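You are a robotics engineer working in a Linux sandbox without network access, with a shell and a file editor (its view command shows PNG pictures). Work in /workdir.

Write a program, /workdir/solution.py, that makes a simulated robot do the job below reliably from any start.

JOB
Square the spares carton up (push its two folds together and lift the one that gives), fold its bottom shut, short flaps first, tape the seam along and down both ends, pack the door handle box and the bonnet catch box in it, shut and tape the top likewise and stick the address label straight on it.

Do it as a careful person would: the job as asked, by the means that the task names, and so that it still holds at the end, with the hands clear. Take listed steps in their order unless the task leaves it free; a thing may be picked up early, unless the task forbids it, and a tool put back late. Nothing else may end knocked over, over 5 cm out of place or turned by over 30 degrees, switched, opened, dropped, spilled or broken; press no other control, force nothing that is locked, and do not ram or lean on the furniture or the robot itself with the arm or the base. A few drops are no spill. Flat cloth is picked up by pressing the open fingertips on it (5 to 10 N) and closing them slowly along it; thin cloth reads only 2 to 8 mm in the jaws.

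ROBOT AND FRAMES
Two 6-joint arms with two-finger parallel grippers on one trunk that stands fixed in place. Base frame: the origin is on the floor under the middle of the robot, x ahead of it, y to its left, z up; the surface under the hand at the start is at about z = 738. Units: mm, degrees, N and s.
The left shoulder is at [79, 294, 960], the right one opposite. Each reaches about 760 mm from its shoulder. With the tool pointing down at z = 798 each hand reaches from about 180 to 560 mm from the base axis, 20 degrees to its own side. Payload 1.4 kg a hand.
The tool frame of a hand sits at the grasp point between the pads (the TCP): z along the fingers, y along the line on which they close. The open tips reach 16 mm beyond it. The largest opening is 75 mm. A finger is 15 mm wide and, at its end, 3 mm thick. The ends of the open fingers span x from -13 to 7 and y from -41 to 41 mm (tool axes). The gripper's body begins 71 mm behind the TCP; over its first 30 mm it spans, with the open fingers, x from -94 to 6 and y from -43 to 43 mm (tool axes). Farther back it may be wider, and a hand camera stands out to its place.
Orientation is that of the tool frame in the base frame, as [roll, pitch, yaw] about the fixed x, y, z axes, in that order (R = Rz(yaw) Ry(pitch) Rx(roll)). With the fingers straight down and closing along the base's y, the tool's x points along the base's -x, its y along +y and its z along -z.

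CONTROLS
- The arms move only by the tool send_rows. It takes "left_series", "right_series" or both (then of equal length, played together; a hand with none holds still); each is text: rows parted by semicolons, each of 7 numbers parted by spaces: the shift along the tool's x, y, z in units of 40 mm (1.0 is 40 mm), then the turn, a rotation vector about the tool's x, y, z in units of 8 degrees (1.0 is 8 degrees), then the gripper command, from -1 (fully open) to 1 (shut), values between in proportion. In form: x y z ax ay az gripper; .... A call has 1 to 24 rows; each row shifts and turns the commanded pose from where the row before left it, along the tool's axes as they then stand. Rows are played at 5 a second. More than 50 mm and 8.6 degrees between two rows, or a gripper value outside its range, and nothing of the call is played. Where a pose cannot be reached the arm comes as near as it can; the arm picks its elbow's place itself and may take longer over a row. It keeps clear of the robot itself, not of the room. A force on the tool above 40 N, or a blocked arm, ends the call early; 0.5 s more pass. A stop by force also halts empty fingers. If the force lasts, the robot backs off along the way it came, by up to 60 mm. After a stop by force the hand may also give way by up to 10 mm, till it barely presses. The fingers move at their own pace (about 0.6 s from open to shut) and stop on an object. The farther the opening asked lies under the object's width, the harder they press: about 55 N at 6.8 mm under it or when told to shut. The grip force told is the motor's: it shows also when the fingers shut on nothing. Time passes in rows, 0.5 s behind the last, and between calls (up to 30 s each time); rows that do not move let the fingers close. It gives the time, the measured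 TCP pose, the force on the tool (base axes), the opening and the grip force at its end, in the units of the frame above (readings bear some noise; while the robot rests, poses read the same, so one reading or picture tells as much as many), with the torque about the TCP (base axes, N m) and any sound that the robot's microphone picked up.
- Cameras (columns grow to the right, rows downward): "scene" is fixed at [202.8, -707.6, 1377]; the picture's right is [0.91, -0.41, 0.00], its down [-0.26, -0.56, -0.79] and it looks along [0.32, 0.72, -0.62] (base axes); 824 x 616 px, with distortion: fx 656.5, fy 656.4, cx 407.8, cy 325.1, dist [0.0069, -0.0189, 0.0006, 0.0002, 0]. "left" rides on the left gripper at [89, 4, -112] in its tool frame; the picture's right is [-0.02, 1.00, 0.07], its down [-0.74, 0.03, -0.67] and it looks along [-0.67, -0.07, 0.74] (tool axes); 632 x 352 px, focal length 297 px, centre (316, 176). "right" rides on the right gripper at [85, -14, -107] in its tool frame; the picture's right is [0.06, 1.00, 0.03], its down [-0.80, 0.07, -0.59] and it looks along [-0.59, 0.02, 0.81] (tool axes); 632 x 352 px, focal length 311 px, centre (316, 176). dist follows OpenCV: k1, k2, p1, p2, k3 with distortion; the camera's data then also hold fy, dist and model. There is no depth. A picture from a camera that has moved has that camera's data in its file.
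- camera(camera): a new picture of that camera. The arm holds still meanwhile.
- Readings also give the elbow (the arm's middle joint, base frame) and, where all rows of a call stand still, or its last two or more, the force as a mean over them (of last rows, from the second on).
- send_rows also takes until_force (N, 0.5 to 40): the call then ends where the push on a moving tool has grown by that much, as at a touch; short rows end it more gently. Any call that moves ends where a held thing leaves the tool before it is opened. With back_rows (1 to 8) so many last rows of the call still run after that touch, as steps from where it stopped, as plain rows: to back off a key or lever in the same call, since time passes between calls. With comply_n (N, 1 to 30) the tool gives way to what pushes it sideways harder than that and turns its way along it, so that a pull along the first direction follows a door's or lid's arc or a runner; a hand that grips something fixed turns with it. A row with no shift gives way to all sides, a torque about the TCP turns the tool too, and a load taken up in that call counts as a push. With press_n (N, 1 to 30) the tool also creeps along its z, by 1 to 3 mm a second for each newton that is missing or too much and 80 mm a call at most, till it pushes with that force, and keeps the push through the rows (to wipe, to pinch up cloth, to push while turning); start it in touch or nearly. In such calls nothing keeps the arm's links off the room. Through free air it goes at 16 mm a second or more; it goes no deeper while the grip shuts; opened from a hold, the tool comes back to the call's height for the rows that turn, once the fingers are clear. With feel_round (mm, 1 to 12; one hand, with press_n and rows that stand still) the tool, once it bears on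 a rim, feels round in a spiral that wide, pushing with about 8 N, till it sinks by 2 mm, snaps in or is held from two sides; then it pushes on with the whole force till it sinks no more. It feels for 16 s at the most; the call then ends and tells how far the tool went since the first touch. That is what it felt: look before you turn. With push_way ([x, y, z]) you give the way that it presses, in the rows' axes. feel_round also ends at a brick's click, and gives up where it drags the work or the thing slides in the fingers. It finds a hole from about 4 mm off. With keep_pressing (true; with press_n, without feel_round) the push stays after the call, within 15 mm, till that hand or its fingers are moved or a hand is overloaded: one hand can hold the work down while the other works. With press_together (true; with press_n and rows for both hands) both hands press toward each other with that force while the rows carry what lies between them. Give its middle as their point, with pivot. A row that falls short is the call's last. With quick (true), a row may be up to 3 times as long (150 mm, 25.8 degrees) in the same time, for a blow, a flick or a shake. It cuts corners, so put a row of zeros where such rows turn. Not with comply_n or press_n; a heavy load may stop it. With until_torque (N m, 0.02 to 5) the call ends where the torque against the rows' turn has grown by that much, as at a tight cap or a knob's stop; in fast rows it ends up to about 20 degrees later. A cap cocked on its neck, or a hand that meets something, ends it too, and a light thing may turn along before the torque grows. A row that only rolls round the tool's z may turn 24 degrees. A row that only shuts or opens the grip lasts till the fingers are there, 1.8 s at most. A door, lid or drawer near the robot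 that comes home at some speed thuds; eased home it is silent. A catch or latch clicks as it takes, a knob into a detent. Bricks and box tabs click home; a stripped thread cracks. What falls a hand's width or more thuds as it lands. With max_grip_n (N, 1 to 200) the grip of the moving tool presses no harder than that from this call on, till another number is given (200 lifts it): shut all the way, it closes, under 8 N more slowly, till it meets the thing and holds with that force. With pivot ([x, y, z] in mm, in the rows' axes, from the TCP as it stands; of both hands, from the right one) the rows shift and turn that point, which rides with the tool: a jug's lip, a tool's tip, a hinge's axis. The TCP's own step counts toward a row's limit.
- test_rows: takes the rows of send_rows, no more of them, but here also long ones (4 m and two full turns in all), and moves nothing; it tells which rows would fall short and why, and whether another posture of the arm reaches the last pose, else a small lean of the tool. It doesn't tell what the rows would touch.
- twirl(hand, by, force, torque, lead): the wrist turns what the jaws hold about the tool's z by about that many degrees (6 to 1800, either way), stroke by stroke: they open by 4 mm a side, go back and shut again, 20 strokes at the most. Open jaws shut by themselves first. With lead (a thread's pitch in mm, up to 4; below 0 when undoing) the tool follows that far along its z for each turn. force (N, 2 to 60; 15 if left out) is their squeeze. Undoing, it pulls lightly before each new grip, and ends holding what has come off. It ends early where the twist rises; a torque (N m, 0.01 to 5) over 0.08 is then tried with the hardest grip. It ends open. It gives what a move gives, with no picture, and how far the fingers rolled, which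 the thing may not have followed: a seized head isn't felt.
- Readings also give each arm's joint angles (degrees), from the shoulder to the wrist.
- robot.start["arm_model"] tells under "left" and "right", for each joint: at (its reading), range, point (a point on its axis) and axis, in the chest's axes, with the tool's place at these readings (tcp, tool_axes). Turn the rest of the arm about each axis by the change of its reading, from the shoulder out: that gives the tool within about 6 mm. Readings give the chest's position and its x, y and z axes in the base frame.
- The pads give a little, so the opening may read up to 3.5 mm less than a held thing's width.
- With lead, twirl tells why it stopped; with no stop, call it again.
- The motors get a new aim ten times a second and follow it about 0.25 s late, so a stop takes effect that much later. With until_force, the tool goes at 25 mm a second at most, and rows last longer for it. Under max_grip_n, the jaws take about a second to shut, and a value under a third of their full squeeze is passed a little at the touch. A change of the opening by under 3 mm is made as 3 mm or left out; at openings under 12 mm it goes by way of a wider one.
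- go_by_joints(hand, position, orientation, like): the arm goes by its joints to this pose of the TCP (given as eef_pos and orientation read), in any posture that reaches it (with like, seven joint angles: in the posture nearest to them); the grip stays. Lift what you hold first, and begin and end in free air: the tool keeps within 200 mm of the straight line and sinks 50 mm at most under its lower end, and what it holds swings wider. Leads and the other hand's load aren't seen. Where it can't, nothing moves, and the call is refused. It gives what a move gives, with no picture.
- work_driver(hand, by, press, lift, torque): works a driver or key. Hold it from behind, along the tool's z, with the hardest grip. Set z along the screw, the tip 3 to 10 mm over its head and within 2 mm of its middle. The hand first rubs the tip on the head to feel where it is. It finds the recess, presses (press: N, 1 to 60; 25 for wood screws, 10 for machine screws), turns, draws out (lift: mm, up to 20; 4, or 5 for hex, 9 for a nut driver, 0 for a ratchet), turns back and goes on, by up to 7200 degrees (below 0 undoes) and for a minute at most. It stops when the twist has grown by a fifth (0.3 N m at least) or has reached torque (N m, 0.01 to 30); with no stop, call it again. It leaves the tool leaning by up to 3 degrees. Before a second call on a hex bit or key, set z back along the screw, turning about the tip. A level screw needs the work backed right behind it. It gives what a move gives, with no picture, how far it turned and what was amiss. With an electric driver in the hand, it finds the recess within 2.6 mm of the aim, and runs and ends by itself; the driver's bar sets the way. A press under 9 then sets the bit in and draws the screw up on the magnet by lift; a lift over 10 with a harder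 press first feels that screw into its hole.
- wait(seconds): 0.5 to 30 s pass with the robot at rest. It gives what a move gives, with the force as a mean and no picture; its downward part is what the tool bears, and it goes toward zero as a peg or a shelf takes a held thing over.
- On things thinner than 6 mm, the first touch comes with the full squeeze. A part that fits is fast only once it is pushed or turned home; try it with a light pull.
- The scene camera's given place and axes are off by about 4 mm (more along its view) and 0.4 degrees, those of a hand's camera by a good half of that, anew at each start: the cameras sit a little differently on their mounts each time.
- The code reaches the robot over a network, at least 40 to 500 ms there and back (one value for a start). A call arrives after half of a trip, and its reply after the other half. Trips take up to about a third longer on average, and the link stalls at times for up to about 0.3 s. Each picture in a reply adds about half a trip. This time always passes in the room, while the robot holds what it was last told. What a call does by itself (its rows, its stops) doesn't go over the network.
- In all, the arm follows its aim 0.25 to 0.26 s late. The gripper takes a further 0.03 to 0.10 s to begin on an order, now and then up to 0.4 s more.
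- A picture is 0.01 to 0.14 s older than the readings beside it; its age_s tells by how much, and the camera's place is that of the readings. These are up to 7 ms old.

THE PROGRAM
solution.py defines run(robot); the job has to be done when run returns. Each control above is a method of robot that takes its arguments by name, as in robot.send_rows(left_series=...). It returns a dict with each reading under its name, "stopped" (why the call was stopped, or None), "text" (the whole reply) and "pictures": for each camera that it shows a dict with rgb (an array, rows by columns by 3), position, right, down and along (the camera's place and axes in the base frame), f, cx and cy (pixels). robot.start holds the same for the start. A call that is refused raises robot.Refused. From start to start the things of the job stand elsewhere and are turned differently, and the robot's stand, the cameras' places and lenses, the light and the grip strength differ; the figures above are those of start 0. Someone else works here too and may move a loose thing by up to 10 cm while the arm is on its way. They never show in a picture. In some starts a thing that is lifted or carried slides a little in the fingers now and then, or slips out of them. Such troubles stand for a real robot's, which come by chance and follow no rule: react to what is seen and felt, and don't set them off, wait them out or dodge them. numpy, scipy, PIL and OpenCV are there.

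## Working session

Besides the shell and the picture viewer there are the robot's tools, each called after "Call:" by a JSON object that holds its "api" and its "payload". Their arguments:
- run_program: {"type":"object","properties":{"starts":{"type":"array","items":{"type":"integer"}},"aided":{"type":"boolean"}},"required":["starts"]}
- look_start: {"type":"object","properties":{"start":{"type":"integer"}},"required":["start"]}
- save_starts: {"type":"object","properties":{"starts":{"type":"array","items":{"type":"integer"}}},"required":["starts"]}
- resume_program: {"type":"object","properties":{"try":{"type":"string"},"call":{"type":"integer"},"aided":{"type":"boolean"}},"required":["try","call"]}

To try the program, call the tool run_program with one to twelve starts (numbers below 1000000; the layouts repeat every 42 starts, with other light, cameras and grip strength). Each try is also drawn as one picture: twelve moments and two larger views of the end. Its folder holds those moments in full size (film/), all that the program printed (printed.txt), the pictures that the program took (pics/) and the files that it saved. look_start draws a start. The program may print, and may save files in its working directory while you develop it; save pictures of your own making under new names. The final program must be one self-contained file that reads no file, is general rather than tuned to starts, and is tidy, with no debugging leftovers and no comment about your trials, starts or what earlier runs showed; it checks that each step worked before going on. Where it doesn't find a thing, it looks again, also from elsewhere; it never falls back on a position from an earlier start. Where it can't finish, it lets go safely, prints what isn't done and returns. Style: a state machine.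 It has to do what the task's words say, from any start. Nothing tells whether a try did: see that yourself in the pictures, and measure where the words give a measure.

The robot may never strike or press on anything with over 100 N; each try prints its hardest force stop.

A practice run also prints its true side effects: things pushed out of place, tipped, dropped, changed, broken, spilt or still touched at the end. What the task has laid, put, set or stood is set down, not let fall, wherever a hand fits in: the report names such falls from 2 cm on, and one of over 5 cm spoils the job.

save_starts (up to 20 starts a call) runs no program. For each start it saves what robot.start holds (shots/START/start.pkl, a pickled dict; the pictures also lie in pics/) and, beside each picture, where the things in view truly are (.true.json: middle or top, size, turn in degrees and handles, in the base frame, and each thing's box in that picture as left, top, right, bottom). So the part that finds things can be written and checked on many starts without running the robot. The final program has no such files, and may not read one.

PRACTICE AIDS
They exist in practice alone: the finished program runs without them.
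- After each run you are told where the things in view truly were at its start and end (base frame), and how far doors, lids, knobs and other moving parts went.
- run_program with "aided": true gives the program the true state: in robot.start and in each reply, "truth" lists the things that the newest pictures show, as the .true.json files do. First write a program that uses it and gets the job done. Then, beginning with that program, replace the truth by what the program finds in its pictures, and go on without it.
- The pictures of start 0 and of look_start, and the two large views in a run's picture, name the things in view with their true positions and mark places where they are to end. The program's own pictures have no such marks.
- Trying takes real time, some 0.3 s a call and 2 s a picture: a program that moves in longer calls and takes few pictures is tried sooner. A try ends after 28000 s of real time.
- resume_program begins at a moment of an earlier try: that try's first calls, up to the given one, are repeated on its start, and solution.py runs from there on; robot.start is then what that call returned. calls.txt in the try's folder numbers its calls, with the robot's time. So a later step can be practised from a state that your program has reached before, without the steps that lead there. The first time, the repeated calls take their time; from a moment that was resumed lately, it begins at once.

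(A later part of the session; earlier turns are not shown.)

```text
truly, at the start (base frame, mm): spares carton middle [381.0, -39.0, 739.0], turned -112.0 degrees; door handle box middle [287.0, 253.0, 756.0], turned 96.0 degrees; spares carton inside top [340.0, -22.0, 816.0], turned -112.0 degrees; bonnet catch box middle [206.0, 245.0, 757.0], turned 88.0 degrees; address label middle [490.0, 152.0, 812.0], turned -86.0 degrees; spares carton front bottom flap middle [299.0, -6.0, 739.0], turned to 0.0 degrees (shut 90.0, open 0.0); spares carton left bottom flap middle [313.0, 21.0, 745.0], turned to 0.0 degrees (shut 90.0, open 0.0); spares carton back bottom flap middle [243.0, -145.0, 748.0], turned to 0.0 degrees (shut 90.0, open 0.0); spares carton left wall middle [392.0, -11.0, 745.0], turned to 2.0 degrees (shut 90.0, open 0.0); spares carton right bottom flap middle [236.0, -175.0, 742.0], turned to -0.0 degrees (shut 90.0, open 0.0); spares carton back wall middle [326.0, -178.0, 748.0], turned to 178.0 degrees (shut 90.0, open 0.0); spares carton right wall middle [314.0, -206.0, 742.0], turned to 2.0 degrees (shut 90.0, open 0.0); spares carton left top flap middle [471.0, -42.0, 745.0], turned to 0.0 degrees (shut 90.0, open 0.0); spares carton front top flap middle [464.0, -72.0, 739.0], turned to 0.0 degrees (shut 90.0, open 0.0); label feeder middle [516.0, 154.0, 775.0], turned -86.0 degrees; spares carton back top flap middle [408.0, -211.0, 748.0], turned to 0.0 degrees (shut 90.0, open 0.0)
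truly, at the end (base frame, mm): spares carton middle [368.0, -163.0, 864.0], turned -42.0 degrees; door handle box middle [287.0, 253.0, 756.0], turned 96.0 degrees; spares carton inside top [419.0, -106.0, 908.0], turned -42.0 degrees; bonnet catch box middle [206.0, 245.0, 757.0], turned 88.0 degrees; address label middle [490.0, 152.0, 812.0], turned -86.0 degrees; blue tape gun middle [543.0, -209.0, 1139.0], turned -34.0 degrees; spares carton left bottom flap middle [369.0, -64.0, 911.0], turned to 89.9 degrees (shut 90.0, open 0.0); spares carton front bottom flap middle [388.0, -141.0, 937.0], turned to 53.2 degrees (shut 90.0, open 0.0); spares carton back bottom flap middle [455.0, -76.0, 937.0], turned to 53.1 degrees (shut 90.0, open 0.0); spares carton left wall middle [342.0, -37.0, 864.0], turned to 87.4 degrees (shut 90.0, open 0.0); spares carton right bottom flap middle [474.0, -153.0, 911.0], turned to 88.8 degrees (shut 90.0, open 0.0); spares carton back wall middle [475.0, -53.0, 864.0], turned to 92.6 degrees (shut 90.0, open 0.0); spares carton right wall middle [501.0, -179.0, 864.0], turned to 87.4 degrees (shut 90.0, open 0.0); spares carton front top flap middle [368.0, -163.0, 775.0], turned to -0.1 degrees (shut 90.0, open 0.0); spares carton right top flap middle [501.0, -179.0, 779.0], turned to -0.0 degrees (shut 90.0, open 0.0); label feeder middle [516.0, 154.0, 775.0], turned -86.0 degrees
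truly, parts that move: spares carton front bottom flap turns from 90 (shut) to 0 (open) degrees: 0 at the start, -15.3 to 90.3 on the way, 53.2 at the end; spares carton left bottom flap turns from 90 (shut) to 0 (open) degrees: 0 at the start, -15 to 149.5 on the way, 89.9 at the end; spares carton back bottom flap turns from 90 (shut) to 0 (open) degrees: 0 at the start, -19.2 to 90.3 on the way, 53.1 at the end; spares carton left wall turns from 90 (shut) to 0 (open) degrees: 2 at the start, 2 to 135 on the way, 87.4 at the end; spares carton right bottom flap turns from 90 (shut) to 0 (open) degrees: -0 at the start, -0.7 to 144.9 on the way, 88.8 at the end; spares carton back wall turns from 90 (shut) to 0 (open) degrees: 178 at the start, 45 to 178 on the way, 92.6 at the end; spares carton right wall turns from 90 (shut) to 0 (open) degrees: 2 at the start, 2 to 135 on the way, 87.4 at the end; spares carton left top flap turns from 90 (shut) to 0 (open) degrees: 0 at the start, 0 to 15.6 on the way, 4.7 at the end

start 173: the program ran to its end; ended at 1662 s after 975 calls; force stops 0; side effects: parcel gun on the floor; picture: runs/085_start173/film.png
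truly, at the start (base frame, mm): spares carton middle [501.0, -174.0, 742.0], turned -65.0 degrees; door handle box middle [384.0, 77.0, 757.0], turned 174.0 degrees; spares carton inside top [461.0, -192.0, 819.0], turned -65.0 degrees; bonnet catch box middle [334.0, 220.0, 758.0], turned 84.0 degrees; address label middle [542.0, 123.0, 816.0], turned -60.0 degrees; spares carton left bottom flap middle [412.0, -181.0, 749.0], turned to 0.0 degrees (shut 90.0, open 0.0); spares carton front bottom flap middle [421.0, -210.0, 742.0], turned to 0.0 degrees (shut 90.0, open 0.0); spares carton left wall middle [489.0, -146.0, 749.0], turned to 2.0 degrees (shut 90.0, open 0.0); spares carton back bottom flap middle [483.0, -347.0, 751.0], turned to 0.0 degrees (shut 90.0, open 0.0); spares carton left top flap middle [566.0, -111.0, 749.0], turned to 0.0 degrees (shut 90.0, open 0.0); spares carton front top flap middle [582.0, -137.0, 742.0], turned to 0.0 degrees (shut 90.0, open 0.0); spares carton back wall middle [564.0, -310.0, 751.0], turned to 178.0 degrees (shut 90.0, open 0.0); label feeder middle [565.0, 136.0, 778.0], turned -60.0 degrees; spares carton back top flap middle [645.0, -273.0, 751.0], turned to 0.0 degrees (shut 90.0, open 0.0); blue tape gun middle [560.0, -498.0, 769.0], turned 24.0 degrees
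truly, at the end (base frame, mm): spares carton middle [358.0, -127.0, 867.0], turned -47.0 degrees; door handle box middle [384.0, 77.0, 757.0], turned 174.0 degrees; spares carton inside top [414.0, -74.0, 912.0], turned -47.0 degrees; bonnet catch box middle [334.0, 220.0, 758.0], turned 84.0 degrees; address label middle [542.0, 123.0, 816.0], turned -60.0 degrees; spares carton left bottom flap middle [368.0, -28.0, 914.0], turned to 89.7 degrees (shut 90.0, open 0.0); spares carton front bottom flap middle [380.0, -106.0, 941.0], turned to 53.0 degrees (shut 90.0, open 0.0); spares carton back bottom flap middle [452.0, -47.0, 941.0], turned to 53.0 degrees (shut 90.0, open 0.0); spares carton left wall middle [343.0, 1.0, 867.0], turned to 87.4 degrees (shut 90.0, open 0.0); spares carton right bottom flap middle [464.0, -126.0, 915.0], turned to 88.8 degrees (shut 90.0, open 0.0); spares carton back wall middle [474.0, -27.0, 867.0], turned to 92.6 degrees (shut 90.0, open 0.0); spares carton left top flap middle [344.0, 1.0, 782.0], turned to 1.3 degrees (shut 90.0, open 0.0); spares carton right wall middle [489.0, -155.0, 867.0], turned to 87.4 degrees (shut 90.0, open 0.0); spares carton front top flap middle [358.0, -126.0, 778.0], turned to 1.1 degrees (shut 90.0, open 0.0); spares carton right top flap middle [488.0, -154.0, 782.0], turned to 1.1 degrees (shut 90.0, open 0.0); label feeder middle [565.0, 136.0, 778.0], turned -60.0 degrees
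truly, parts that move: spares carton left bottom flap turns from 90 (shut) to 0 (open) degrees: 0 at the start, -15 to 149.7 on the way, 89.7 at the end; spares carton front bottom flap turns from 90 (shut) to 0 (open) degrees: 0 at the start, -14.1 to 90.3 on the way, 53 at the end; spares carton left wall turns from 90 (shut) to 0 (open) degrees: 2 at the start, 2 to 135 on the way, 87.4 at the end; spares carton back bottom flap turns from 90 (shut) to 0 (open) degrees: 0 at the start, -17.5 to 90.3 on the way, 53 at the end; spares carton left top flap turns from 90 (shut) to 0 (open) degrees: 0 at the start, 0 to 4.2 on the way, 1.3 at the end; spares carton front top flap turns from 90 (shut) to 0 (open) degrees: 0 at the start, -0.2 to 2.8 on the way, 1.1 at the end; spares carton back wall turns from 90 (shut) to 0 (open) degrees: 178 at the start, 45 to 178 on the way, 92.6 at the end; spares carton back top flap turns from 90 (shut) to 0 (open) degrees: 0 at the start, -1.3 to 1.4 on the way, 0.8 at the end

start 174: the program ran to its end; ended at 2065 s after 976 calls; force stops 0; side effects: none; picture: runs/085_start174/film.png
truly, at the start (base frame, mm): spares carton middle [500.0, -169.0, 738.0], turned -117.0 degrees; door handle box middle [485.0, 40.0, 755.0], turned 103.0 degrees; spares carton inside top [461.0, -149.0, 815.0], turned -117.0 degrees; bonnet catch box middle [436.0, 181.0, 756.0], turned -165.0 degrees; address label middle [593.0, 119.0, 812.0], turned -71.0 degrees; spares carton back bottom flap middle [353.0, -262.0, 747.0], turned to 0.0 degrees (shut 90.0, open 0.0); spares carton right bottom flap middle [342.0, -290.0, 741.0], turned to -0.0 degrees (shut 90.0, open 0.0); spares carton back wall middle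 [432.0, -302.0, 747.0], turned to 178.0 degrees (shut 90.0, open 0.0); spares carton front bottom flap middle [421.0, -128.0, 738.0], turned to 0.0 degrees (shut 90.0, open 0.0); spares carton right wall middle [418.0, -329.0, 741.0], turned to 2.0 degrees (shut 90.0, open 0.0); spares carton left bottom flap middle [438.0, -103.0, 745.0], turned to 0.0 degrees (shut 90.0, open 0.0); spares carton left wall middle [514.0, -142.0, 745.0], turned to 2.0 degrees (shut 90.0, open 0.0); spares carton back top flap middle [511.0, -343.0, 747.0], turned to 0.0 degrees (shut 90.0, open 0.0); spares carton right top flap middle [493.0, -368.0, 741.0], turned to -0.0 degrees (shut 90.0, open 0.0); spares carton front top flap middle [579.0, -210.0, 738.0], turned to 0.0 degrees (shut 90.0, open 0.0); spares carton left top flap middle [590.0, -181.0, 745.0], turned to 0.0 degrees (shut 90.0, open 0.0)
truly, at the end (base frame, mm): spares carton middle [518.0, -66.0, 789.0], turned -56.0 degrees; address label middle [485.0, -94.0, 841.0], turned -150.0 degrees; spares carton back top flap middle [426.0, -134.0, 839.0], turned to 90.2 degrees (shut 90.0, open 0.0); spares carton back wall middle [394.0, -156.0, 789.0], turned to 92.3 degrees (shut 90.0, open 0.0); spares carton right top flap middle [493.0, -168.0, 836.0], turned to 90.0 degrees (shut 90.0, open 0.0); spares carton left top flap middle [419.0, -53.0, 836.0], turned to 90.0 degrees (shut 90.0, open 0.0); spares carton front top flap middle [487.0, -87.0, 839.0], turned to 90.3 degrees (shut 90.0, open 0.0); spares carton left wall middle [397.0, -22.0, 789.0], turned to 87.7 degrees (shut 90.0, open 0.0); spares carton right wall middle [515.0, -200.0, 789.0], turned to 87.7 degrees (shut 90.0, open 0.0); spares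 carton back bottom flap middle [426.0, -134.0, 738.0], turned to 90.0 degrees (shut 90.0, open 0.0)
truly, parts that move: spares carton back bottom flap turns from 90 (shut) to 0 (open) degrees: 0 at the start, -16.7 to 90.3 on the way, 90 at the end; spares carton right bottom flap turns from 90 (shut) to 0 (open) degrees: -0 at the start, -0 to 144.2 on the way, 89.7 at the end; spares carton back wall turns from 90 (shut) to 0 (open) degrees: 178 at the start, 45 to 178 on the way, 92.3 at the end; spares carton front bottom flap turns from 90 (shut) to 0 (open) degrees: 0 at the start, -13.5 to 90.3 on the way, 90 at the end; spares carton right wall turns from 90 (shut) to 0 (open) degrees: 2 at the start, 2 to 135 on the way, 87.7 at the end; spares carton left bottom flap turns from 90 (shut) to 0 (open) degrees: 0 at the start, -14.8 to 149 on the way, 89.7 at the end; spares carton left wall turns from 90 (shut) to 0 (open) degrees: 2 at the start, 2 to 135 on the way, 87.7 at the end; spares carton back top flap turns from 90 (shut) to 0 (open) degrees: 0 at the start, -6.8 to 90.3 on the way, 90.2 at the end

start 183: the program ran to its end; ended at 2034 s after 996 calls; force stops 0; side effects: none; picture: runs/085_start183/film.png
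truly, at the start (base frame, mm): spares carton middle [352.0, -223.0, 740.0], turned -49.0 degrees; door handle box middle [286.0, 11.0, 756.0], turned 59.0 degrees; spares carton inside top [318.0, -252.0, 817.0], turned -49.0 degrees; bonnet catch box middle [400.0, 125.0, 757.0], turned -49.0 degrees; address label middle [547.0, 11.0, 814.0], turned -60.0 degrees; spares carton left wall middle [332.0, -200.0, 747.0], turned to 2.0 degrees (shut 90.0, open 0.0); spares carton left bottom flap middle [268.0, -256.0, 747.0], turned to 0.0 degrees (shut 90.0, open 0.0); spares carton front bottom flap middle [285.0, -281.0, 740.0], turned to 0.0 degrees (shut 90.0, open 0.0); spares carton left top flap middle [396.0, -144.0, 747.0], turned to 0.0 degrees (shut 90.0, open 0.0); spares carton front top flap middle [419.0, -164.0, 740.0], turned to 0.0 degrees (shut 90.0, open 0.0); spares carton back wall middle [450.0, -336.0, 749.0], turned to 178.0 degrees (shut 90.0, open 0.0); spares carton back bottom flap middle [383.0, -394.0, 749.0], turned to 0.0 degrees (shut 90.0, open 0.0); spares carton back top flap middle [517.0, -277.0, 749.0], turned to 0.0 degrees (shut 90.0, open 0.0); label feeder middle [570.0, 24.0, 776.0], turned -60.0 degrees; blue tape gun middle [474.0, -550.0, 768.0], turned 40.0 degrees
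truly, at the end (base frame, mm): spares carton middle [514.0, -187.0, 791.0], turned -58.0 degrees; address label middle [479.0, -211.0, 844.0], turned -151.0 degrees; spares carton back top flap middle [418.0, -252.0, 842.0], turned to 90.2 degrees (shut 90.0, open 0.0); spares carton back wall middle [386.0, -272.0, 791.0], turned to 91.9 degrees (shut 90.0, open 0.0); spares carton left top flap middle [414.0, -171.0, 838.0], turned to 90.0 degrees (shut 90.0, open 0.0); spares carton right top flap middle [485.0, -288.0, 838.0], turned to 90.0 degrees (shut 90.0, open 0.0); spares carton front top flap middle [481.0, -207.0, 841.0], turned to 90.3 degrees (shut 90.0, open 0.0); spares carton left wall middle [393.0, -139.0, 791.0], turned to 88.1 degrees (shut 90.0, open 0.0); spares carton right wall middle [507.0, -320.0, 791.0], turned to 88.1 degrees (shut 90.0, open 0.0)
truly, parts that move: spares carton left wall turns from 90 (shut) to 0 (open) degrees: 2 at the start, 2 to 135 on the way, 88.1 at the end; spares carton left bottom flap turns from 90 (shut) to 0 (open) degrees: 0 at the start, -15.7 to 149 on the way, 89.7 at the end; spares carton front bottom flap turns from 90 (shut) to 0 (open) degrees: 0 at the start, -14 to 90.3 on the way, 90 at the end; spares carton left top flap turns from 90 (shut) to 0 (open) degrees: 0 at the start, -15.6 to 138 on the way, 90 at the end; spares carton front top flap turns from 90 (shut) to 0 (open) degrees: 0 at the start, -19.1 to 90.3 on the way, 90.3 at the end; spares carton back wall turns from 90 (shut) to 0 (open) degrees: 178 at the start, 45 to 178 on the way, 91.9 at the end; spares carton back bottom flap turns from 90 (shut) to 0 (open) degrees: 0 at the start, -19.8 to 90.3 on the way, 90 at the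 end; spares carton back top flap turns from 90 (shut) to 0 (open) degrees: 0 at the start, -8.5 to 90.3 on the way, 90.2 at the end

start 189: the program ran to its end; ended at 2447 s after 1070 calls; force stops 0; side effects: none; picture: runs/085_start189/film.png
truly, at the start (base frame, mm): door handle box middle [485.0, -17.0, 751.0], turned -180.0 degrees; spares carton inside top [410.0, -193.0, 810.0], turned -114.0 degrees; bonnet catch box middle [384.0, 107.0, 752.0], turned -93.0 degrees; address label middle [511.0, 122.0, 807.0], turned -108.0 degrees; spares carton back bottom flap middle [309.0, -311.0, 742.0], turned to 0.0 degrees (shut 90.0, open 0.0); spares carton back wall middle [390.0, -348.0, 742.0], turned to 178.0 degrees (shut 90.0, open 0.0); spares carton right bottom flap middle [300.0, -340.0, 736.0], turned to -0.0 degrees (shut 90.0, open 0.0); spares carton front bottom flap middle [370.0, -174.0, 733.0], turned to 0.0 degrees (shut 90.0, open 0.0); spares carton right wall middle [377.0, -375.0, 736.0], turned to 2.0 degrees (shut 90.0, open 0.0); spares carton left bottom flap middle [386.0, -149.0, 740.0], turned to 0.0 degrees (shut 90.0, open 0.0); spares carton left wall middle [464.0, -183.0, 740.0], turned to 2.0 degrees (shut 90.0, open 0.0); spares carton back top flap middle [471.0, -384.0, 742.0], turned to 0.0 degrees (shut 90.0, open 0.0); spares carton right top flap middle [455.0, -410.0, 736.0], turned to -0.0 degrees (shut 90.0, open 0.0); spares carton front top flap middle [532.0, -247.0, 733.0], turned to 0.0 degrees (shut 90.0, open 0.0); spares carton left top flap middle [541.0, -218.0, 740.0], turned to 0.0 degrees (shut 90.0, open 0.0); label feeder middle [536.0, 114.0, 769.0], turned -108.0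 degrees
truly, at the end (base frame, mm): spares carton middle [500.0, -42.0, 784.0], turned -41.0 degrees; address label middle [471.0, -74.0, 837.0], turned -129.0 degrees; spares carton back top flap middle [430.0, -134.0, 835.0], turned to 90.2 degrees (shut 90.0, open 0.0); spares carton back wall middle [405.0, -163.0, 784.0], turned to 92.5 degrees (shut 90.0, open 0.0); spares carton left top flap middle [402.0, -57.0, 831.0], turned to 89.9 degrees (shut 90.0, open 0.0); spares carton right top flap middle [504.0, -149.0, 831.0], turned to 89.9 degrees (shut 90.0, open 0.0); spares carton left wall middle [372.0, -33.0, 784.0], turned to 87.5 degrees (shut 90.0, open 0.0); spares carton front top flap middle [475.0, -71.0, 835.0], turned to 90.2 degrees (shut 90.0, open 0.0)
truly, parts that move: spares carton back bottom flap turns from 90 (shut) to 0 (open) degrees: 0 at the start, -16.1 to 90.3 on the way, 90 at the end; spares carton back wall turns from 90 (shut) to 0 (open) degrees: 178 at the start, 45 to 178 on the way, 92.5 at the end; spares carton right bottom flap turns from 90 (shut) to 0 (open) degrees: -0 at the start, -0.3 to 144.4 on the way, 89.7 at the end; spares carton front bottom flap turns from 90 (shut) to 0 (open) degrees: 0 at the start, -14.9 to 90.3 on the way, 90 at the end; spares carton right wall turns from 90 (shut) to 0 (open) degrees: 2 at the start, 2 to 135 on the way, 87.5 at the end; spares carton left bottom flap turns from 90 (shut) to 0 (open) degrees: 0 at the start, -15.8 to 149.5 on the way, 89.7 at the end; spares carton left wall turns from 90 (shut) to 0 (open) degrees: 2 at the start, 2 to 135 on the way, 87.5 at the end; spares carton back top flap turns from 90 (shut) to 0 (open) degrees: 0 at the start, -11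 to 90.3 on the way, 90.2 at the end

start 190: the program ran to its end; ended at 2051 s after 993 calls; force stops 0; side effects: none; picture: runs/085_start190/film.png
truly, at the start (base frame, mm): spares carton middle [455.0, -87.0, 749.0], turned -133.0 degrees; door handle box middle [623.0, 43.0, 767.0], turned -91.0 degrees; spares carton inside top [422.0, -57.0, 826.0], turned -133.0 degrees; bonnet catch box middle [582.0, 195.0, 768.0], turned 133.0 degrees; address label middle [711.0, -58.0, 823.0], turned -138.0 degrees; spares carton back wall middle [353.0, -197.0, 759.0], turned to 178.0 degrees (shut 90.0, open 0.0); spares carton back bottom flap middle [288.0, -136.0, 759.0], turned to 0.0 degrees (shut 90.0, open 0.0); spares carton right bottom flap middle [270.0, -161.0, 752.0], turned to -0.0 degrees (shut 90.0, open 0.0); spares carton back top flap middle [418.0, -257.0, 759.0], turned to 0.0 degrees (shut 90.0, open 0.0); spares carton left bottom flap middle [413.0, -7.0, 756.0], turned to 0.0 degrees (shut 90.0, open 0.0); spares carton front bottom flap middle [390.0, -26.0, 749.0], turned to 0.0 degrees (shut 90.0, open 0.0); spares carton left wall middle [475.0, -65.0, 756.0], turned to 2.0 degrees (shut 90.0, open 0.0); spares carton front top flap middle [520.0, -147.0, 749.0], turned to 0.0 degrees (shut 90.0, open 0.0); spares carton left top flap middle [538.0, -123.0, 756.0], turned to 0.0 degrees (shut 90.0, open 0.0); blue tape gun middle [208.0, -503.0, 777.0], turned 48.0 degrees; leaflet middle [595.0, -483.0, 880.0], turned -135.0 degrees
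truly, at the end (base frame, mm): spares carton middle [474.0, -54.0, 800.0], turned -45.0 degrees; address label middle [447.0, -84.0, 853.0], turned -134.0 degrees; blue tape gun middle [206.0, -503.0, 777.0], turned 49.0 degrees; spares carton back top flap middle [397.0, -140.0, 851.0], turned to 90.2 degrees (shut 90.0, open 0.0); spares carton back wall middle [370.0, -167.0, 800.0], turned to 92.1 degrees (shut 90.0, open 0.0); spares carton right top flap middle [470.0, -159.0, 847.0], turned to 89.9 degrees (shut 90.0, open 0.0); spares carton left top flap middle [374.0, -61.0, 847.0], turned to 89.9 degrees (shut 90.0, open 0.0); spares carton left wall middle [346.0, -36.0, 800.0], turned to 87.9 degrees (shut 90.0, open 0.0); spares carton front top flap middle [448.0, -81.0, 851.0], turned to 90.2 degrees (shut 90.0, open 0.0); spares carton right wall middle [499.0, -185.0, 800.0], turned to 87.9 degrees (shut 90.0, open 0.0)
truly, parts that move: spares carton back wall turns from 90 (shut) to 0 (open) degrees: 178 at the start, 45 to 178 on the way, 92.1 at the end; spares carton back bottom flap turns from 90 (shut) to 0 (open) degrees: 0 at the start, -16.9 to 90.3 on the way, 90 at the end; spares carton right bottom flap turns from 90 (shut) to 0 (open) degrees: -0 at the start, -0.1 to 145.3 on the way, 89.7 at the end; spares carton back top flap turns from 90 (shut) to 0 (open) degrees: 0 at the start, -3.9 to 90.3 on the way, 90.2 at the end; spares carton left bottom flap turns from 90 (shut) to 0 (open) degrees: 0 at the start, -16.3 to 148.1 on the way, 89.7 at the end; spares carton front bottom flap turns from 90 (shut) to 0 (open) degrees: 0 at the start, -13 to 90.3 on the way, 90 at the end; spares carton left wall turns from 90 (shut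) to 0 (open) degrees: 2 at the start, 2 to 135 on the way, 87.9 at the end; spares carton front top flap turns from 90 (shut) to 0 (open) degrees: 0 at the start, -19.5 to 90.3 on the way, 90.2 at the end

start 201: the program ran to its end; ended at 622 s after 389 calls; force stops 0; side effects: none; picture: runs/085_start201/film.png
truly, at the start (base frame, mm): spares carton middle [436.0, -344.0, 741.0], turned -112.0 degrees; door handle box middle [466.0, -35.0, 756.0], turned 105.0 degrees; spares carton inside top [394.0, -327.0, 817.0], turned -112.0 degrees; bonnet catch box middle [356.0, -81.0, 757.0], turned -127.0 degrees; address label middle [592.0, -21.0, 814.0], turned -120.0 degrees; spares carton left bottom flap middle [368.0, -284.0, 747.0], turned to 0.0 degrees (shut 90.0, open 0.0); spares carton front bottom flap middle [353.0, -311.0, 741.0], turned to 0.0 degrees (shut 90.0, open 0.0); spares carton left wall middle [447.0, -316.0, 747.0], turned to 2.0 degrees (shut 90.0, open 0.0); spares carton back bottom flap middle [298.0, -450.0, 750.0], turned to 0.0 degrees (shut 90.0, open 0.0); spares carton back wall middle [380.0, -483.0, 750.0], turned to 178.0 degrees (shut 90.0, open 0.0); spares carton left top flap middle [526.0, -347.0, 747.0], turned to 0.0 degrees (shut 90.0, open 0.0); spares carton front top flap middle [518.0, -377.0, 741.0], turned to 0.0 degrees (shut 90.0, open 0.0); spares carton back top flap middle [463.0, -516.0, 750.0], turned to 0.0 degrees (shut 90.0, open 0.0); leaflet middle [728.0, -367.0, 872.0], turned -104.0 degrees
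truly, at the end (base frame, mm): spares carton middle [424.0, -282.0, 741.0], turned -98.0 degrees; door handle box middle [457.0, 72.0, 756.0], turned 140.0 degrees; spares carton inside top [380.0, -276.0, 817.0], turned -98.0 degrees; bonnet catch box middle [321.0, 72.0, 757.0], turned -119.0 degrees; address label middle [592.0, -21.0, 814.0], turned -120.0 degrees; spares carton back bottom flap middle [316.0, -418.0, 750.0], turned to 0.0 degrees (shut 90.0, open 0.0); spares carton front bottom flap middle [336.0, -270.0, 741.0], turned to 0.0 degrees (shut 90.0, open 0.0); spares carton left bottom flap middle [344.0, -241.0, 747.0], turned to 0.0 degrees (shut 90.0, open 0.0); spares carton back wall middle [404.0, -431.0, 750.0], turned to 178.0 degrees (shut 90.0, open 0.0); spares carton left wall middle [428.0, -252.0, 747.0], turned to 2.0 degrees (shut 90.0, open 0.0)
truly, parts that move: spares carton left bottom flap turns from 90 (shut) to 0 (open) degrees: 0 at the start, 0 to 0 on the way, 0 at the end; spares carton front bottom flap turns from 90 (shut) to 0 (open) degrees: 0 at the start, 0 to 0 on the way, 0 at the end; spares carton left wall turns from 90 (shut) to 0 (open) degrees: 2 at the start, 2 to 2 on the way, 2 at the end; spares carton back bottom flap turns from 90 (shut) to 0 (open) degrees: 0 at the start, 0 to 0 on the way, 0 at the end; spares carton back wall turns from 90 (shut) to 0 (open) degrees: 178 at the start, 178 to 178 on the way, 178 at the end; spares carton left top flap turns from 90 (shut) to 0 (open) degrees: 0 at the start, 0 to 0 on the way, 0 at the end; spares carton front top flap turns from 90 (shut) to 0 (open) degrees: 0 at the start, 0 to 0 on the way, 0 at the end; spares carton back top flap turns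 from 90 (shut) to 0 (open) degrees: 0 at the start, 0 to 0 on the way, 0 at the end

start 204: the program ran to its end; ended at 2022 s after 976 calls; force stops 0; side effects: none; picture: runs/085_start204/film.png
truly, at the start (base frame, mm): spares carton middle [470.0, -175.0, 737.0], turned -83.0 degrees; door handle box middle [485.0, 3.0, 752.0], turned 151.0 degrees; spares carton inside top [426.0, -181.0, 814.0], turned -83.0 degrees; bonnet catch box middle [525.0, 115.0, 753.0], turned 4.0 degrees; address label middle [671.0, -60.0, 810.0], turned -69.0 degrees; spares carton left bottom flap middle [382.0, -156.0, 743.0], turned to 0.0 degrees (shut 90.0, open 0.0); spares carton front bottom flap middle [382.0, -186.0, 737.0], turned to 0.0 degrees (shut 90.0, open 0.0); spares carton back bottom flap middle [400.0, -335.0, 746.0], turned to 0.0 degrees (shut 90.0, open 0.0); spares carton left wall middle [466.0, -145.0, 743.0], turned to 2.0 degrees (shut 90.0, open 0.0); spares carton back wall middle [489.0, -324.0, 746.0], turned to 178.0 degrees (shut 90.0, open 0.0); spares carton left top flap middle [551.0, -135.0, 743.0], turned to 0.0 degrees (shut 90.0, open 0.0); spares carton front top flap middle [558.0, -164.0, 737.0], turned to 0.0 degrees (shut 90.0, open 0.0); spares carton back top flap middle [577.0, -313.0, 746.0], turned to 0.0 degrees (shut 90.0, open 0.0)
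truly, at the end (base frame, mm): spares carton middle [453.0, -175.0, 788.0], turned -58.0 degrees; address label middle [416.0, -200.0, 840.0], turned -153.0 degrees; spares carton back top flap middle [359.0, -241.0, 838.0], turned to 90.2 degrees (shut 90.0, open 0.0); spares carton back wall middle [326.0, -262.0, 788.0], turned to 92.4 degrees (shut 90.0, open 0.0); spares carton left top flap middle [355.0, -159.0, 834.0], turned to 90.0 degrees (shut 90.0, open 0.0); spares carton right top flap middle [425.0, -277.0, 834.0], turned to 90.0 degrees (shut 90.0, open 0.0); spares carton front top flap middle [421.0, -195.0, 838.0], turned to 90.3 degrees (shut 90.0, open 0.0); spares carton left wall middle [333.0, -128.0, 788.0], turned to 87.6 degrees (shut 90.0, open 0.0); spares carton right wall middle [446.0, -309.0, 788.0], turned to 87.6 degrees (shut 90.0, open 0.0)
truly, parts that move: spares carton left bottom flap turns from 90 (shut) to 0 (open) degrees: 0 at the start, -15.2 to 148.9 on the way, 89.7 at the end; spares carton front bottom flap turns from 90 (shut) to 0 (open) degrees: 0 at the start, -13.2 to 90.3 on the way, 90 at the end; spares carton back bottom flap turns from 90 (shut) to 0 (open) degrees: 0 at the start, -18.7 to 90.3 on the way, 90 at the end; spares carton left wall turns from 90 (shut) to 0 (open) degrees: 2 at the start, 2 to 135 on the way, 87.6 at the end; spares carton back wall turns from 90 (shut) to 0 (open) degrees: 178 at the start, 45 to 178 on the way, 92.4 at the end; spares carton left top flap turns from 90 (shut) to 0 (open) degrees: 0 at the start, -15.6 to 149.2 on the way, 90 at the end; spares carton front top flap turns from 90 (shut) to 0 (open) degrees: 0 at the start, -1.4 to 90.3 on the way, 90.3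 at the end; spares carton back top flap turns from 90 (shut) to 0 (open) degrees: 0 at the start, -7.4 to 90.3 on the way, 90.2 at the end

start 206: the program ran to its end; ended at 1917 s after 961 calls; force stops 0; side effects: none; picture: runs/085_start206/film.png
truly, at the start (base frame, mm): spares carton middle [351.0, -170.0, 732.0], turned -3.0 degrees; door handle box middle [375.0, 302.0, 748.0], turned -5.0 degrees; spares carton inside top [348.0, -215.0, 809.0], turned -3.0 degrees; bonnet catch box middle [298.0, 134.0, 749.0], turned -161.0 degrees; address label middle [508.0, 198.0, 806.0], turned -99.0 degrees; spares carton left wall middle [321.0, -168.0, 739.0], turned to 2.0 degrees (shut 90.0, open 0.0); spares carton left bottom flap middle [316.0, -253.0, 739.0], turned to 0.0 degrees (shut 90.0, open 0.0); spares carton front bottom flap middle [346.0, -259.0, 732.0], turned to 0.0 degrees (shut 90.0, open 0.0); spares carton left top flap middle [326.0, -83.0, 739.0], turned to 0.0 degrees (shut 90.0, open 0.0); spares carton front top flap middle [356.0, -81.0, 732.0], turned to 0.0 degrees (shut 90.0, open 0.0); spares carton back wall middle [501.0, -179.0, 742.0], turned to 178.0 degrees (shut 90.0, open 0.0); spares carton back bottom flap middle [495.0, -268.0, 742.0], turned to 0.0 degrees (shut 90.0, open 0.0); spares carton back top flap middle [506.0, -90.0, 742.0], turned to 0.0 degrees (shut 90.0, open 0.0); label feeder middle [534.0, 194.0, 768.0], turned -99.0 degrees; leaflet middle [722.0, -133.0, 863.0], turned -91.0 degrees; blue tape gun middle [405.0, -555.0, 760.0], turned -28.0 degrees
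truly, at the end (base frame, mm): spares carton middle [472.0, -40.0, 783.0], turned -44.0 degrees; address label middle [443.0, -72.0, 836.0], turned -134.0 degrees; spares carton back top flap middle [396.0, -126.0, 834.0], turned to 90.2 degrees (shut 90.0, open 0.0); spares carton back wall middle [369.0, -154.0, 783.0], turned to 92.5 degrees (shut 90.0, open 0.0); spares carton right top flap middle [469.0, -146.0, 830.0], turned to 90.0 degrees (shut 90.0, open 0.0); spares carton left top flap middle [373.0, -47.0, 830.0], turned to 90.3 degrees (shut 90.0, open 0.0); spares carton left wall middle [344.0, -22.0, 783.0], turned to 87.5 degrees (shut 90.0, open 0.0); spares carton front top flap middle [446.0, -67.0, 834.0], turned to 90.3 degrees (shut 90.0, open 0.0); spares carton right wall middle [497.0, -172.0, 783.0], turned to 87.5 degrees (shut 90.0, open 0.0)
truly, parts that move: spares carton left wall turns from 90 (shut) to 0 (open) degrees: 2 at the start, 2 to 135 on the way, 87.5 at the end; spares carton left bottom flap turns from 90 (shut) to 0 (open) degrees: 0 at the start, -15.4 to 148.7 on the way, 89.7 at the end; spares carton front bottom flap turns from 90 (shut) to 0 (open) degrees: 0 at the start, -15.1 to 90.3 on the way, 90 at the end; spares carton left top flap turns from 90 (shut) to 0 (open) degrees: 0 at the start, -15.5 to 150 on the way, 90.3 at the end; spares carton front top flap turns from 90 (shut) to 0 (open) degrees: 0 at the start, -1.5 to 90.3 on the way, 90.3 at the end; spares carton back wall turns from 90 (shut) to 0 (open) degrees: 178 at the start, 45 to 178 on the way, 92.5 at the end; spares carton back bottom flap turns from 90 (shut) to 0 (open) degrees: 0 at the start, -19.9 to 90.3 on the way, 90 at the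 end; spares carton back top flap turns from 90 (shut) to 0 (open) degrees: 0 at the start, -9.5 to 90.3 on the way, 90.2 at the end
```

```bash
cd /workdir && N=16 python3 s.py 085 | grep -v "NOT FOUND lie\|peak MB" | cut -c1-170
```

```text
== 085_start168 30:clear t1629 snaps 713 1443
  tape #84 [20. 19. 19. 22. 25.] top min 85 nan 0 [82. 30. 26. 25. 23.]
  [13:check_turn t838] felt [ 17. -15. 29.]
  tape #132 [22. 25. 25. 28. 30.] top min 73 nan 0 [31. 31. 31. 28. 27.]
  label #137 at [ 4. 38.] yaw -1.4 like 0.87
  The carton is packed, taped and labelled.
== 085_start171 38:recover t1640 snaps
  [3:lay_out t238] lay_out: stopped in row 4 (right hand): the held thing left the tool; the commanded pose is now the measured one
  [14:tape t878] ! 898.6 heard: thud
  [14:tape t878] tape: stopped in row 6 (right hand): the held thing left the tool; the commanded pose is now the measured one
== 085_start173 29:recover t1662 snaps
  [12:tape t760] ! 779.5 heard: thud
  [12:tape t760] tape: stopped in row 24 (right hand): the held thing left the tool; the commanded pose is now the measured one
  [13:recover t781] see tape g #91 (534 -356 131) err [45 45 15] 21.7 tilt 175 -0.09 NOT FOUND
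  [13:recover t781] see tape g #91 (496 -387 107) err [ 6 14 14] -1.9 tilt 175 0.20 lie 180
  [13:recover t781] see tape g #93 (496 -387 107) err [ 9 16 13] -0.9 tilt 175 0.06 NOT FOUND
  [13:recover t781] see tape g #93 (491 -390 110) err [ 5 13 13] 2.1 tilt 175 0.23 lie 180
  [13:recover t781] see tape g #95 (483 -393 87) err [-3 11 12] -21.2 tilt 176 0.29
  [13:recover t781] see tape g #95 (491 -391 109) err [ 5 13 12] 1.5 tilt 176 0.23 lie 180
  [14:fetch_gun t832] fetch_gun: the right hand cannot reach that pose
== 085_start174 33:clear t2054 snaps 925 1798
  tape #91 [13. 15. 13. 15. 19.] top min 43 nan 0 [30. 29. 25. 26. 26.]
  [14:check_turn t1059] felt [ 18. -13. 30.]
  tape #142 [12. 13. 15. 21. 24.] top min 39 nan 0 [32. 22. 22. 21. 21.]
  label #150 at [ 1. 32.] yaw -4.1 like 0.87
  The carton is packed, taped and labelled.
== 085_start183 32:clear t2024 snaps 927 1774
  tape #98 [25. 24. 19. 15. 16.] top min 84 nan 0 [37. 36. 35. 33. 33.]
  [14:check_turn t1074] see carton #104 (456 -79 -61) err [ 0 -2 1] -0.2 skew 92/88 rblf 0/90 0/90 0/90 0/90 0.99
  [17:check_pack t1188] see door h #112 (430 -95 97) err [11 5 11] -1.1 -0.05 NOT FOUND
  [20:pack t1262] see bonnet #117 (491 122 -45) err [7 2 0] 4.4 0.63
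  [20:pack t1262] ! 1302.7 the left forearm leant on something, up to 6 N
  tape #149 [20. 29. 28. 33. 29.] top min 29 nan 1 [54. 41. 36. 39. 34.]
  [30:check_label t1960] see carton #157 (441 -231 -58) err [-2 -2 3] -0.2 skew 92/92 rblf 66/90 96/90 99/90 99/90 0.68
  label #157 at [-1. 33.] yaw -2.3 like 0.90
  The carton is packed, taped and labelled.
== 085_start189 36:clear t2430 snaps 1061 2137
  [3:lay_out t266] lay_out: the door handle box is no longer where it was
  [5:lay_out t313] see door h #54 (525 -36 171) err [-5 -2 0] -8.7 0.31
  tape #97 [15. 19. 20. 27. 26.] top min 46 nan 0 [51. 45. 41. 40. 39.]
  [16:check_turn t1213] see carton #103 (464 -64 -54) err [ 1 -1 0] -0.7 skew 92/88 rblf 0/90 0/90 0/90 0/90 0.97
  [20:pack t1375] see door h #113 (520 -80 160) err [-2 -6 0] -1.5 -0.07 NOT FOUND
  [20:pack t1375] see door h #115 (520 -80 160) err [-2 -6 0] -1.5 0.05 NOT FOUND
  [20:pack t1375] pack: stopped in row 8 (right hand): the held thing left the tool; the commanded pose is now the measured one
  [24:pack t1541] ! 1587.2 the right forearm leant on something, up to 4 N
  [30:check_tape t2178] see carton #162 (412 -101 -44) err [-1 -2 3] -0.7 skew 93/92 rblf 96/90 102/90 102/90 72/90 0.89
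  tape #164 [22. 27. 29. 30. 35.] top min 50 nan 0 [30. 43. 38. 38. 39.]
  [31:make_way t2216] see carton #168 (439 -109 -42) err [-2 -2 3] -1.1 skew 94/92 rblf 60/90 81/90 87/90 84/90 0.87
  label #172 at [-3. 33.] yaw 1.8 like 0.91
  The carton is packed, taped and labelled.
== 085_start190 33:clear t2039 snaps 951 1824
  [3:lay_out t223] see door h #50 (651 62 93) err [37 1 0] 3.3 0.23
  [3:lay_out t223] see door h #52 (609 66 100) err [36 3 0] 1.6 0.25
  [6:stand_up t453] see carton #69 (376 -71 -71) err [ 3 -10 1] 0.3 skew 88/86 rblf 6/-0 -3/-4 -3/0 -3/0 0.90
  [10:tape t851] see carton #91 (418 -105 -44) err [ 3 -10 1] 0.9 skew 90/88 rblf 93/89 51/53 99/89 60/53 0.85
  tape #96 [25. 23. 20. 32. 21.] top min 67 nan 0 [23. 21. 19. 18. 18.]
  [13:check_turn t1082] see carton #102 (473 -41 -55) err [-1 -5 1] 0.6 skew 93/88 rblf 0/90 0/90 0/90 0/90 0.99
  [19:fold_short t1273] see carton #118 (365 -74 -86) err [-3 -4 2] -0.0 skew 92/92 rblf 72/80 -6/-4 81/81 99/1 0.66
  [20:fold_long t1368] see carton #124 (385 -74 -42) err [-1 -4 3] 0.5 skew 92/92 rblf 81/82 36/34 75/88 -3/-1 0.62
  [22:tape t1608] sight #135 slid -11 swung -16.1 support 186
  [22:tape t1608] tape: the tape gun has shifted in the jaws
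  tape #141 [25. 23. 20. 32. 21.] top min 67 nan 0 [23. 21. 19. 18. 18.]
  [26:tape t1723] see carton #145 (418 -104 -43) err [ 1 -9 3] 0.8 skew 88/92 rblf 99/89 69/53 99/89 51/53 0.78
  tape #151 [18. 23. 28. 28. 33.] top min 65 nan 0 [34. 35. 39. 46. 46.]
  label #156 at [-1. 36.] yaw 0.4 like 0.86
  The carton is packed, taped and labelled.
== 085_start192 41:clear t2204 snaps 820 2006
  tape #96 [20. 17. 16. 14. 15.] top min 22 nan 0 [26. 25. 21. 20. 20.]
  [14:check_turn t918] felt [ 15. -15. 31.]
  [26:tape t1540] ! 1562.4 heard: thud
  [26:tape t1540] tape: stopped in row 24 (right hand): the held thing left the tool; the commanded pose is now the measured one
  [27:recover t1564] see tape g #141 (544 -361 125) err [134 142 15] -10.0 tilt 174 -0.16 NOT FOUND
  [27:recover t1564] see tape g #151 (402 -497 112) err [-3 18 14] -21.1 tilt 175 0.57
  [27:recover t1564] see tape g #151 (407 -493 131) err [ 3 21 14] -1.9 tilt 175 0.40 lie 180
  [27:recover t1564] see tape g #153 (402 -498 111) err [-2 20 14] -21.5 tilt 175 0.57
  [27:recover t1564] see tape g #153 (406 -499 130) err [ 3 19 14] -1.5 tilt 175 0.36 lie 180
== 085_start194 33:clear t1791 snaps 751 1541
  tape #87 [15. 15. 15. 18. 21.] top min 59 nan 0 [51. 43. 36. 35. 34.]
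  [13:check_turn t881] see carton #93 (464 -44 -52) err [ 0 -2 0] -0.8 skew 92/88 rblf 0/90 0/90 0/90 0/90 0.94
  [18:check_pack t1018] see carton #105 (407 -112 -74) err [-1 -3 3] -0.6 skew 91/93 rblf 3/1 -3/-4 0/-1 108/1 0.71
  [19:pack t1036] ! 1078.2 the right forearm leant on something, up to 6 N
  [19:pack t1036] ! 1079.2 the right forearm leant on something, up to 5 N
  [24:tape t1451] tape: stopped in row 23 (right hand): the held thing left the tool; the commanded pose is now the measured one
  [25:recover t1566] see tape g #138 (547 -535 32) err [ 10 -16 0] 4.0 0.27 lie 90
  [25:recover t1566] see carton #141 (483 -105 -41) err [ 68 -7 -11] 2.6 skew 150/92 rblf 0/90 0/90 0/90 0/90 0.71
== 085_start201 11:give_up t608 snaps
  [3:lay_out t211] lay_out: the bonnet catch box is no longer where it was
  Not done: square the carton; fold the bottom; tape the bottom; pack the door handle box; pack the bonnet catch box; fold the top; tape the top; stick 
== 085_start204 31:clear t2009 snaps 894 1751
  tape #92 [23. 26. 30. 34. 34.] top min 58 nan 0 [37. 31. 30. 30. 29.]
  [14:check_turn t1033] felt [ 16. -16. 32.]
  [19:pack t1221] ! 1258.6 the right forearm leant on something, up to 6 N
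  [25:check_tape t1786] see carton #140 (413 -100 -46) err [-1 3 2] -0.7 skew 93/92 rblf 42/90 84/90 105/90 87/90 0.91
  tape #142 [21. 23. 28. 30. 33.] top min 44 nan 0 [34. 29. 32. 28. 29.]
  [26:make_way t1814] see carton #146 (380 -230 -60) err [-3 4 2] -1.2 skew 93/92 rblf 45/90 81/90 90/90 99/90 0.94
  label #150 at [-3. 32.] yaw -4.4 like 0.91
  The carton is packed, taped and labelled.
== 085_start206 32:clear t1907 snaps 872 1698
  tape #96 [16. 16. 16. 17. 23.] top min 69 nan 0 [58. 59. 57. 53. 46.]
  [15:check_turn t999] felt [ 16. -17. 30.]
  [19:check_pack t1155] see door h #113 (450 -245 -76) err [ -1 -11 -7] -0.9 0.25
  tape #146 [24. 27. 29. 31. 28.] top min 79 nan 0 [36. 33. 34. 29. 30.]
  label #151 at [-2. 32.] yaw 1.0 like 0.89
  The carton is packed, taped and labelled.
```

```bash
cd /workdir; sed -n '/^14 tape/,$p' runs/085_start171/out.txt | grep -v "NOT FOUND" | cut -c1-150 | head -40; echo ======; sed -n '/^14 fetch/,$p' runs/085_start173/out.txt | grep -v "NOT FOUND" | cut -c1-150 | head -50; echo ======; cut -c1-150 runs/085_start201/out.txt | tail -45
```

```text
14 tape t878 cpu86
  see carton #97 (411 -98 -42) err [-1 -2  0] 0.4 skew 89/87 rblf 93/89 54/53 87/90 54/53 0.82
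  ! 898.6 heard: thud
tape: stopped in row 6 (right hand): the held thing left the tool; the commanded pose is now the measured one
15 recover t900 cpu91
  see tape g #98 (446 -564 14) err [5 1 0] 0.7  0.42
  see tape g #100 (446 -564 14) err [4 1 0] 1.1  0.46
  see tape g #102 (446 -564 14) err [4 1 0] 0.8  0.60
  see carton #105 (411 -100 -43) err [-1 -3  0] -0.4 skew 87/87 rblf 111/89 51/53 90/90 54/53 0.89
  see carton #105 (442 -67 -44) err [ 30  30 -49] -1.5 skew 93/87 rblf 0/89 0/53 0/90 0/53 0.58
16 fetch_gun t958 cpu104
  see tape g #106 (445 -565 14) err [4 0 0] 0.7  0.57
  see tape g #107 (445 -565 14) err [4 0 0] 0.6  0.70
17 recover t998 cpu107
  see carton #110 (411 -99 -43) err [-1 -2  0] 0.0 skew 88/87 rblf 93/89 54/53 90/90 54/53 0.88
  see carton #110 (437 -64 -40) err [ 25  32 -48] 3.0 skew 91/87 rblf 0/89 0/53 0/90 0/53 0.63
18 check_tape t1024 cpu112
  see carton #113 (411 -99 -43) err [-1 -3  0] -0.0 skew 88/87 rblf 93/89 54/53 87/90 54/53 0.88
19 take_gun t1036 cpu116
  see tape g #114 (438 -558 26) err [4 3 0] 1.0  0.55
  see tape g #115 (439 -558 26) err [5 3 0] 0.6  0.54
20 tape t1070 cpu117
  see carton #117 (411 -97 -42) err [-2 -1  0] 0.5 skew 87/87 rblf 93/89 54/53 87/90 60/53 0.75
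  sight #118 slid 34 swung 3.7 support 1775
tape: the tape gun has shifted in the jaws
21 recover t1102 cpu122
  see carton #121 (418 -95 -40) err [-1 -3  0] -0.3 skew 88/87 rblf 114/89 51/53 90/90 54/53 0.88
  see carton #121 (447 -62 -43) err [ 29  30 -49] -2.7 skew 93/87 rblf 0/89 0/53 0/90 0/53 0.62
22 check_tape t1147 cpu127
  see carton #124 (417 -95 -40) err [-1 -3  0] -0.3 skew 88/87 rblf 114/89 51/53 90/90 54/53 0.89
23 take_gun t1159 cpu130
  see tape g #125 (472 -540 28) err [5 4 0] 1.3  0.69
  see tape g #126 (473 -542 27) err [6 3 0] 0.5  0.61
24 tape t1195 cpu132
  see carton #128 (417 -94 -40) err [-1 -2  0] 0.3 skew 87/87 rblf 93/89 54/53 87/90 60/53 0.72
tape: stopped in row 3 (right hand): the held thing left the tool; the commanded pose is now the measured one
25 recover t1214 cpu137
  see tape g #129 (472 -554 23) err [5 3 0] 2.1  0.55
  see tape g #131 (471 -554 23) err [4 3 0] 2.0  0.52
  see tape g #133 (471 -555 23) err [4 2 0] 1.6  0.60
======
14 fetch_gun t832 cpu97
  see tape g #101 (481 -399 106) err [ 5 12 15] 0.1 tilt 175 0.23 lie 180
fetch_gun: the right hand cannot reach that pose
15 recover t854 cpu100
  see tape g #112 (467 -404 106) err [10 20 13] 2.9 tilt 176 0.26 lie 180
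  see tape g #114 (459 -414 108) err [10 15 15] 6.4 tilt 175 0.22 lie 180
  see carton #117 (403 -74 -47) err [-1 -1  0] -0.9 skew 87/87 rblf 84/89 51/53 84/90 54/53 0.89
  see carton #117 (450 -123 -47) err [  46  -50 -121] -1.2 skew 2/87 rblf 0/89 0/53 0/90 0/53 0.58
16 fetch_gun t950 cpu117
  see tape g #118 (447 -419 100) err [ 4 14 14] -0.5 tilt 176 0.15 lie 180
  see tape g #119 (446 -422 98) err [ 7 12 14] -2.7 tilt 176 0.39 lie 180
fetch_gun: stopped in row 4 (right hand): the held thing left the tool; the commanded pose is now the measured one
17 recover t992 cpu120
  see tape g #120 (391 -410 21) err [-14  26  96] 9.6 tilt 90 0.28
  see tape g #120 (440 -382 44) err [35 54 96] 33.2 tilt 90 0.24 lie 180
  see tape g #120 (410 -438 15) err [ 5 -2 96] 3.7 tilt 90 0.67 lie 90
  see tape g #120 (409 -439 15) err [ 4 -3 96] 4.3 tilt 90 0.64 lie -90
  see tape g #122 (442 -386 44) err [37 51 96] 32.8 tilt 90 0.16 lie 180
  see tape g #122 (412 -441 11) err [ 7 -5 96] 0.1 tilt 90 0.74 lie 90
  see tape g #122 (410 -442 12) err [ 6 -6 96] 0.9 tilt 90 0.67 lie -90
  see tape g #124 (426 -391 42) err [21 45 96] 31.2 tilt 90 0.16 lie 180
  see tape g #124 (411 -440 11) err [ 6 -4 96] 0.6 tilt 90 0.74 lie 90
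  see tape g #124 (410 -441 12) err [ 5 -5 96] 1.4 tilt 90 0.67 lie -90
  see carton #127 (404 -73 -47) err [0 0 0] -0.6 skew 87/87 rblf 84/89 51/53 87/90 51/53 0.90
  see carton #127 (413 -87 -47) err [  10  -14 -121] -0.5 skew 2/87 rblf 0/89 0/53 0/90 0/53 0.49
18 fetch_gun t1041 cpu133
  see tape g #128 (414 -531 -43) err [  1 -29  86] -22.8 tilt 90 0.70
  see tape g #128 (406 -556 -28) err [ -7 -54  86] -8.1 tilt 90 0.74 lie 180
  see tape g #128 (411 -518 -24) err [ -2 -16  86] -3.6 tilt 90 0.87 lie 90
  see tape g #128 (413 -520 -24) err [  0 -18  86] -3.7 tilt 90 0.91 lie -90
  see tape g #130 (420 -531 -40) err [  7 -29  86] -20.4 tilt 90 0.53
  see tape g #130 (388 -573 -43) err [-25 -71  86] -22.5 tilt 90 0.30 lie 180
  see tape g #130 (414 -513 -22) err [  1 -11  86] -2.4 tilt 90 0.83 lie 90
  see tape g #130 (415 -513 -21) err [  2 -11  86] -0.8 tilt 90 0.85 lie -90
  see tape g #132 (413 -511 -21) err [ 0 -9 86] -0.6 tilt 90 0.83 lie 90
  see tape g #132 (416 -512 -20) err [  3 -10  86] 0.2 tilt 90 0.86 lie -90
19 fetch_gun t1087 cpu141
  see tape g #133 (389 -600 -26) err [  4 -17  97] -6.4 tilt 90 0.59 lie 90
  see tape g #133 (391 -596 -24) err [  6 -12  97] -3.9 tilt 90 0.52 lie -90
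  see tape g #135 (387 -594 -23) err [  1 -10  97] -2.7 tilt 90 0.71 lie 90
  see tape g #135 (386 -594 -22) err [  1 -10  97] -2.2 tilt 90 0.68 lie -90
  see tape g #137 (386 -593 -21) err [ 0 -9 97] -1.1 tilt 90 0.83 lie 90
  see tape g #137 (386 -593 -21) err [ 0 -9 97] -0.5 tilt 90 0.78 lie -90
20 fetch_gun t1130 cpu149
  ! 1148.6 heard: thud, thud, thud
fetch_gun: the tape gun was not found
21 recover t1206 cpu164
recover: the tape gun was not found
22 recover t1268 cpu181
recover: the tape gun was not found
======
0 come_home t0 cpu0
1 survey t8 cpu0
  gauge [-2.4 -8.7 -3.6] [-0.3 -0.2 -0.1] worst [4.1 2.2 0.8]
  bench [287.3 206.5 735.7] -7 cart (401 -422 -113) tape (507 -687 -11) addr (613 -45 -121) leaf (726 -365 -106) door (465 -43 105) bonn (355 -89 -128
2 note_gun t205 cpu28
  see tape g #48 (506 -686 -10) err [2 2 1] 0.8  0.73
3 lay_out t211 cpu29
  see bonnet #49 (355 -87 -128) err [1 2 0] -0.8  0.43
lay_out: the bonnet catch box is no longer where it was
4 recover t234 cpu36
  see carton #53 (401 -422 -112) err [-4 -1 -1] -0.2 skew 2/2 rblf 0/nan 0/0 0/0 0/0 0.98
5 lay_out t254 cpu36
  see bonnet #54 (327 -25 -125) err [ 0 -4  0] 1.3  0.37
  see bonnet #55 (326 -23 -128) err [-1 -2  0] -1.5  0.42
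  see door h #56 (464 -43 104) err [0 1 0] -0.4  0.38
  see door h #57 (467 -45 105) err [ 3 -1  0] 0.1  0.40
  see carton #60 (402 -422 -112) err [-3  0 -1] -0.3 skew 2/2 rblf 0/nan 0/0 0/0 0/0 0.99
  see carton #63 (406 -378 -101) err [-4  1 -1] -0.7 skew 2/2 rblf 0/nan 0/0 0/0 0/0 0.98
6 lay_out t391 cpu66
  see carton #66 (407 -380 -101) err [-4  0 -1] -0.6 skew 2/2 rblf 0/nan 0/0 0/0 0/0 0.99
  see carton #69 (407 -374 -100) err [-3  1 -1] -0.5 skew 2/2 rblf 0/nan 0/0 0/0 0/0 0.99
7 lay_out t432 cpu68
  see carton #72 (406 -376 -100) err [-4 -1 -1] -0.3 skew 2/2 rblf 0/nan 0/0 0/0 0/0 0.98
  see carton #75 (408 -372 -99) err [-3  1 -1] -0.1 skew 2/2 rblf 0/nan 0/0 0/0 0/0 0.99
8 lay_out t474 cpu70
  see carton #78 (407 -374 -99) err [-5 -1 -1] 0.0 skew 2/2 rblf 0/nan 0/0 0/0 0/0 0.98
  see carton #81 (407 -370 -100) err [-4  0 -1] -0.9 skew 2/2 rblf 0/nan 0/0 0/0 0/0 0.99
9 lay_out t514 cpu71
  see carton #84 (407 -372 -99) err [-4 -2 -1] -0.5 skew 2/2 rblf 0/nan 0/0 0/0 0/0 0.99
  see carton #87 (409 -368 -99) err [-2  0  0] -0.6 skew 2/2 rblf 0/nan 0/0 0/0 0/0 0.99
10 lay_out t560 cpu74
  see carton #90 (408 -369 -99) err [-3 -1  0] -0.4 skew 2/2 rblf 0/nan 0/0 0/0 0/0 0.99
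  see carton #93 (408 -365 -98) err [-3  1  0] -0.0 skew 2/2 rblf 0/nan 0/0 0/0 0/0 0.99
11 give_up t608 cpu75
Not done: square the carton; fold the bottom; tape the bottom; pack the door handle box; pack the bonnet catch box; fold the top; tape the top; stick 
peak MB 361
```

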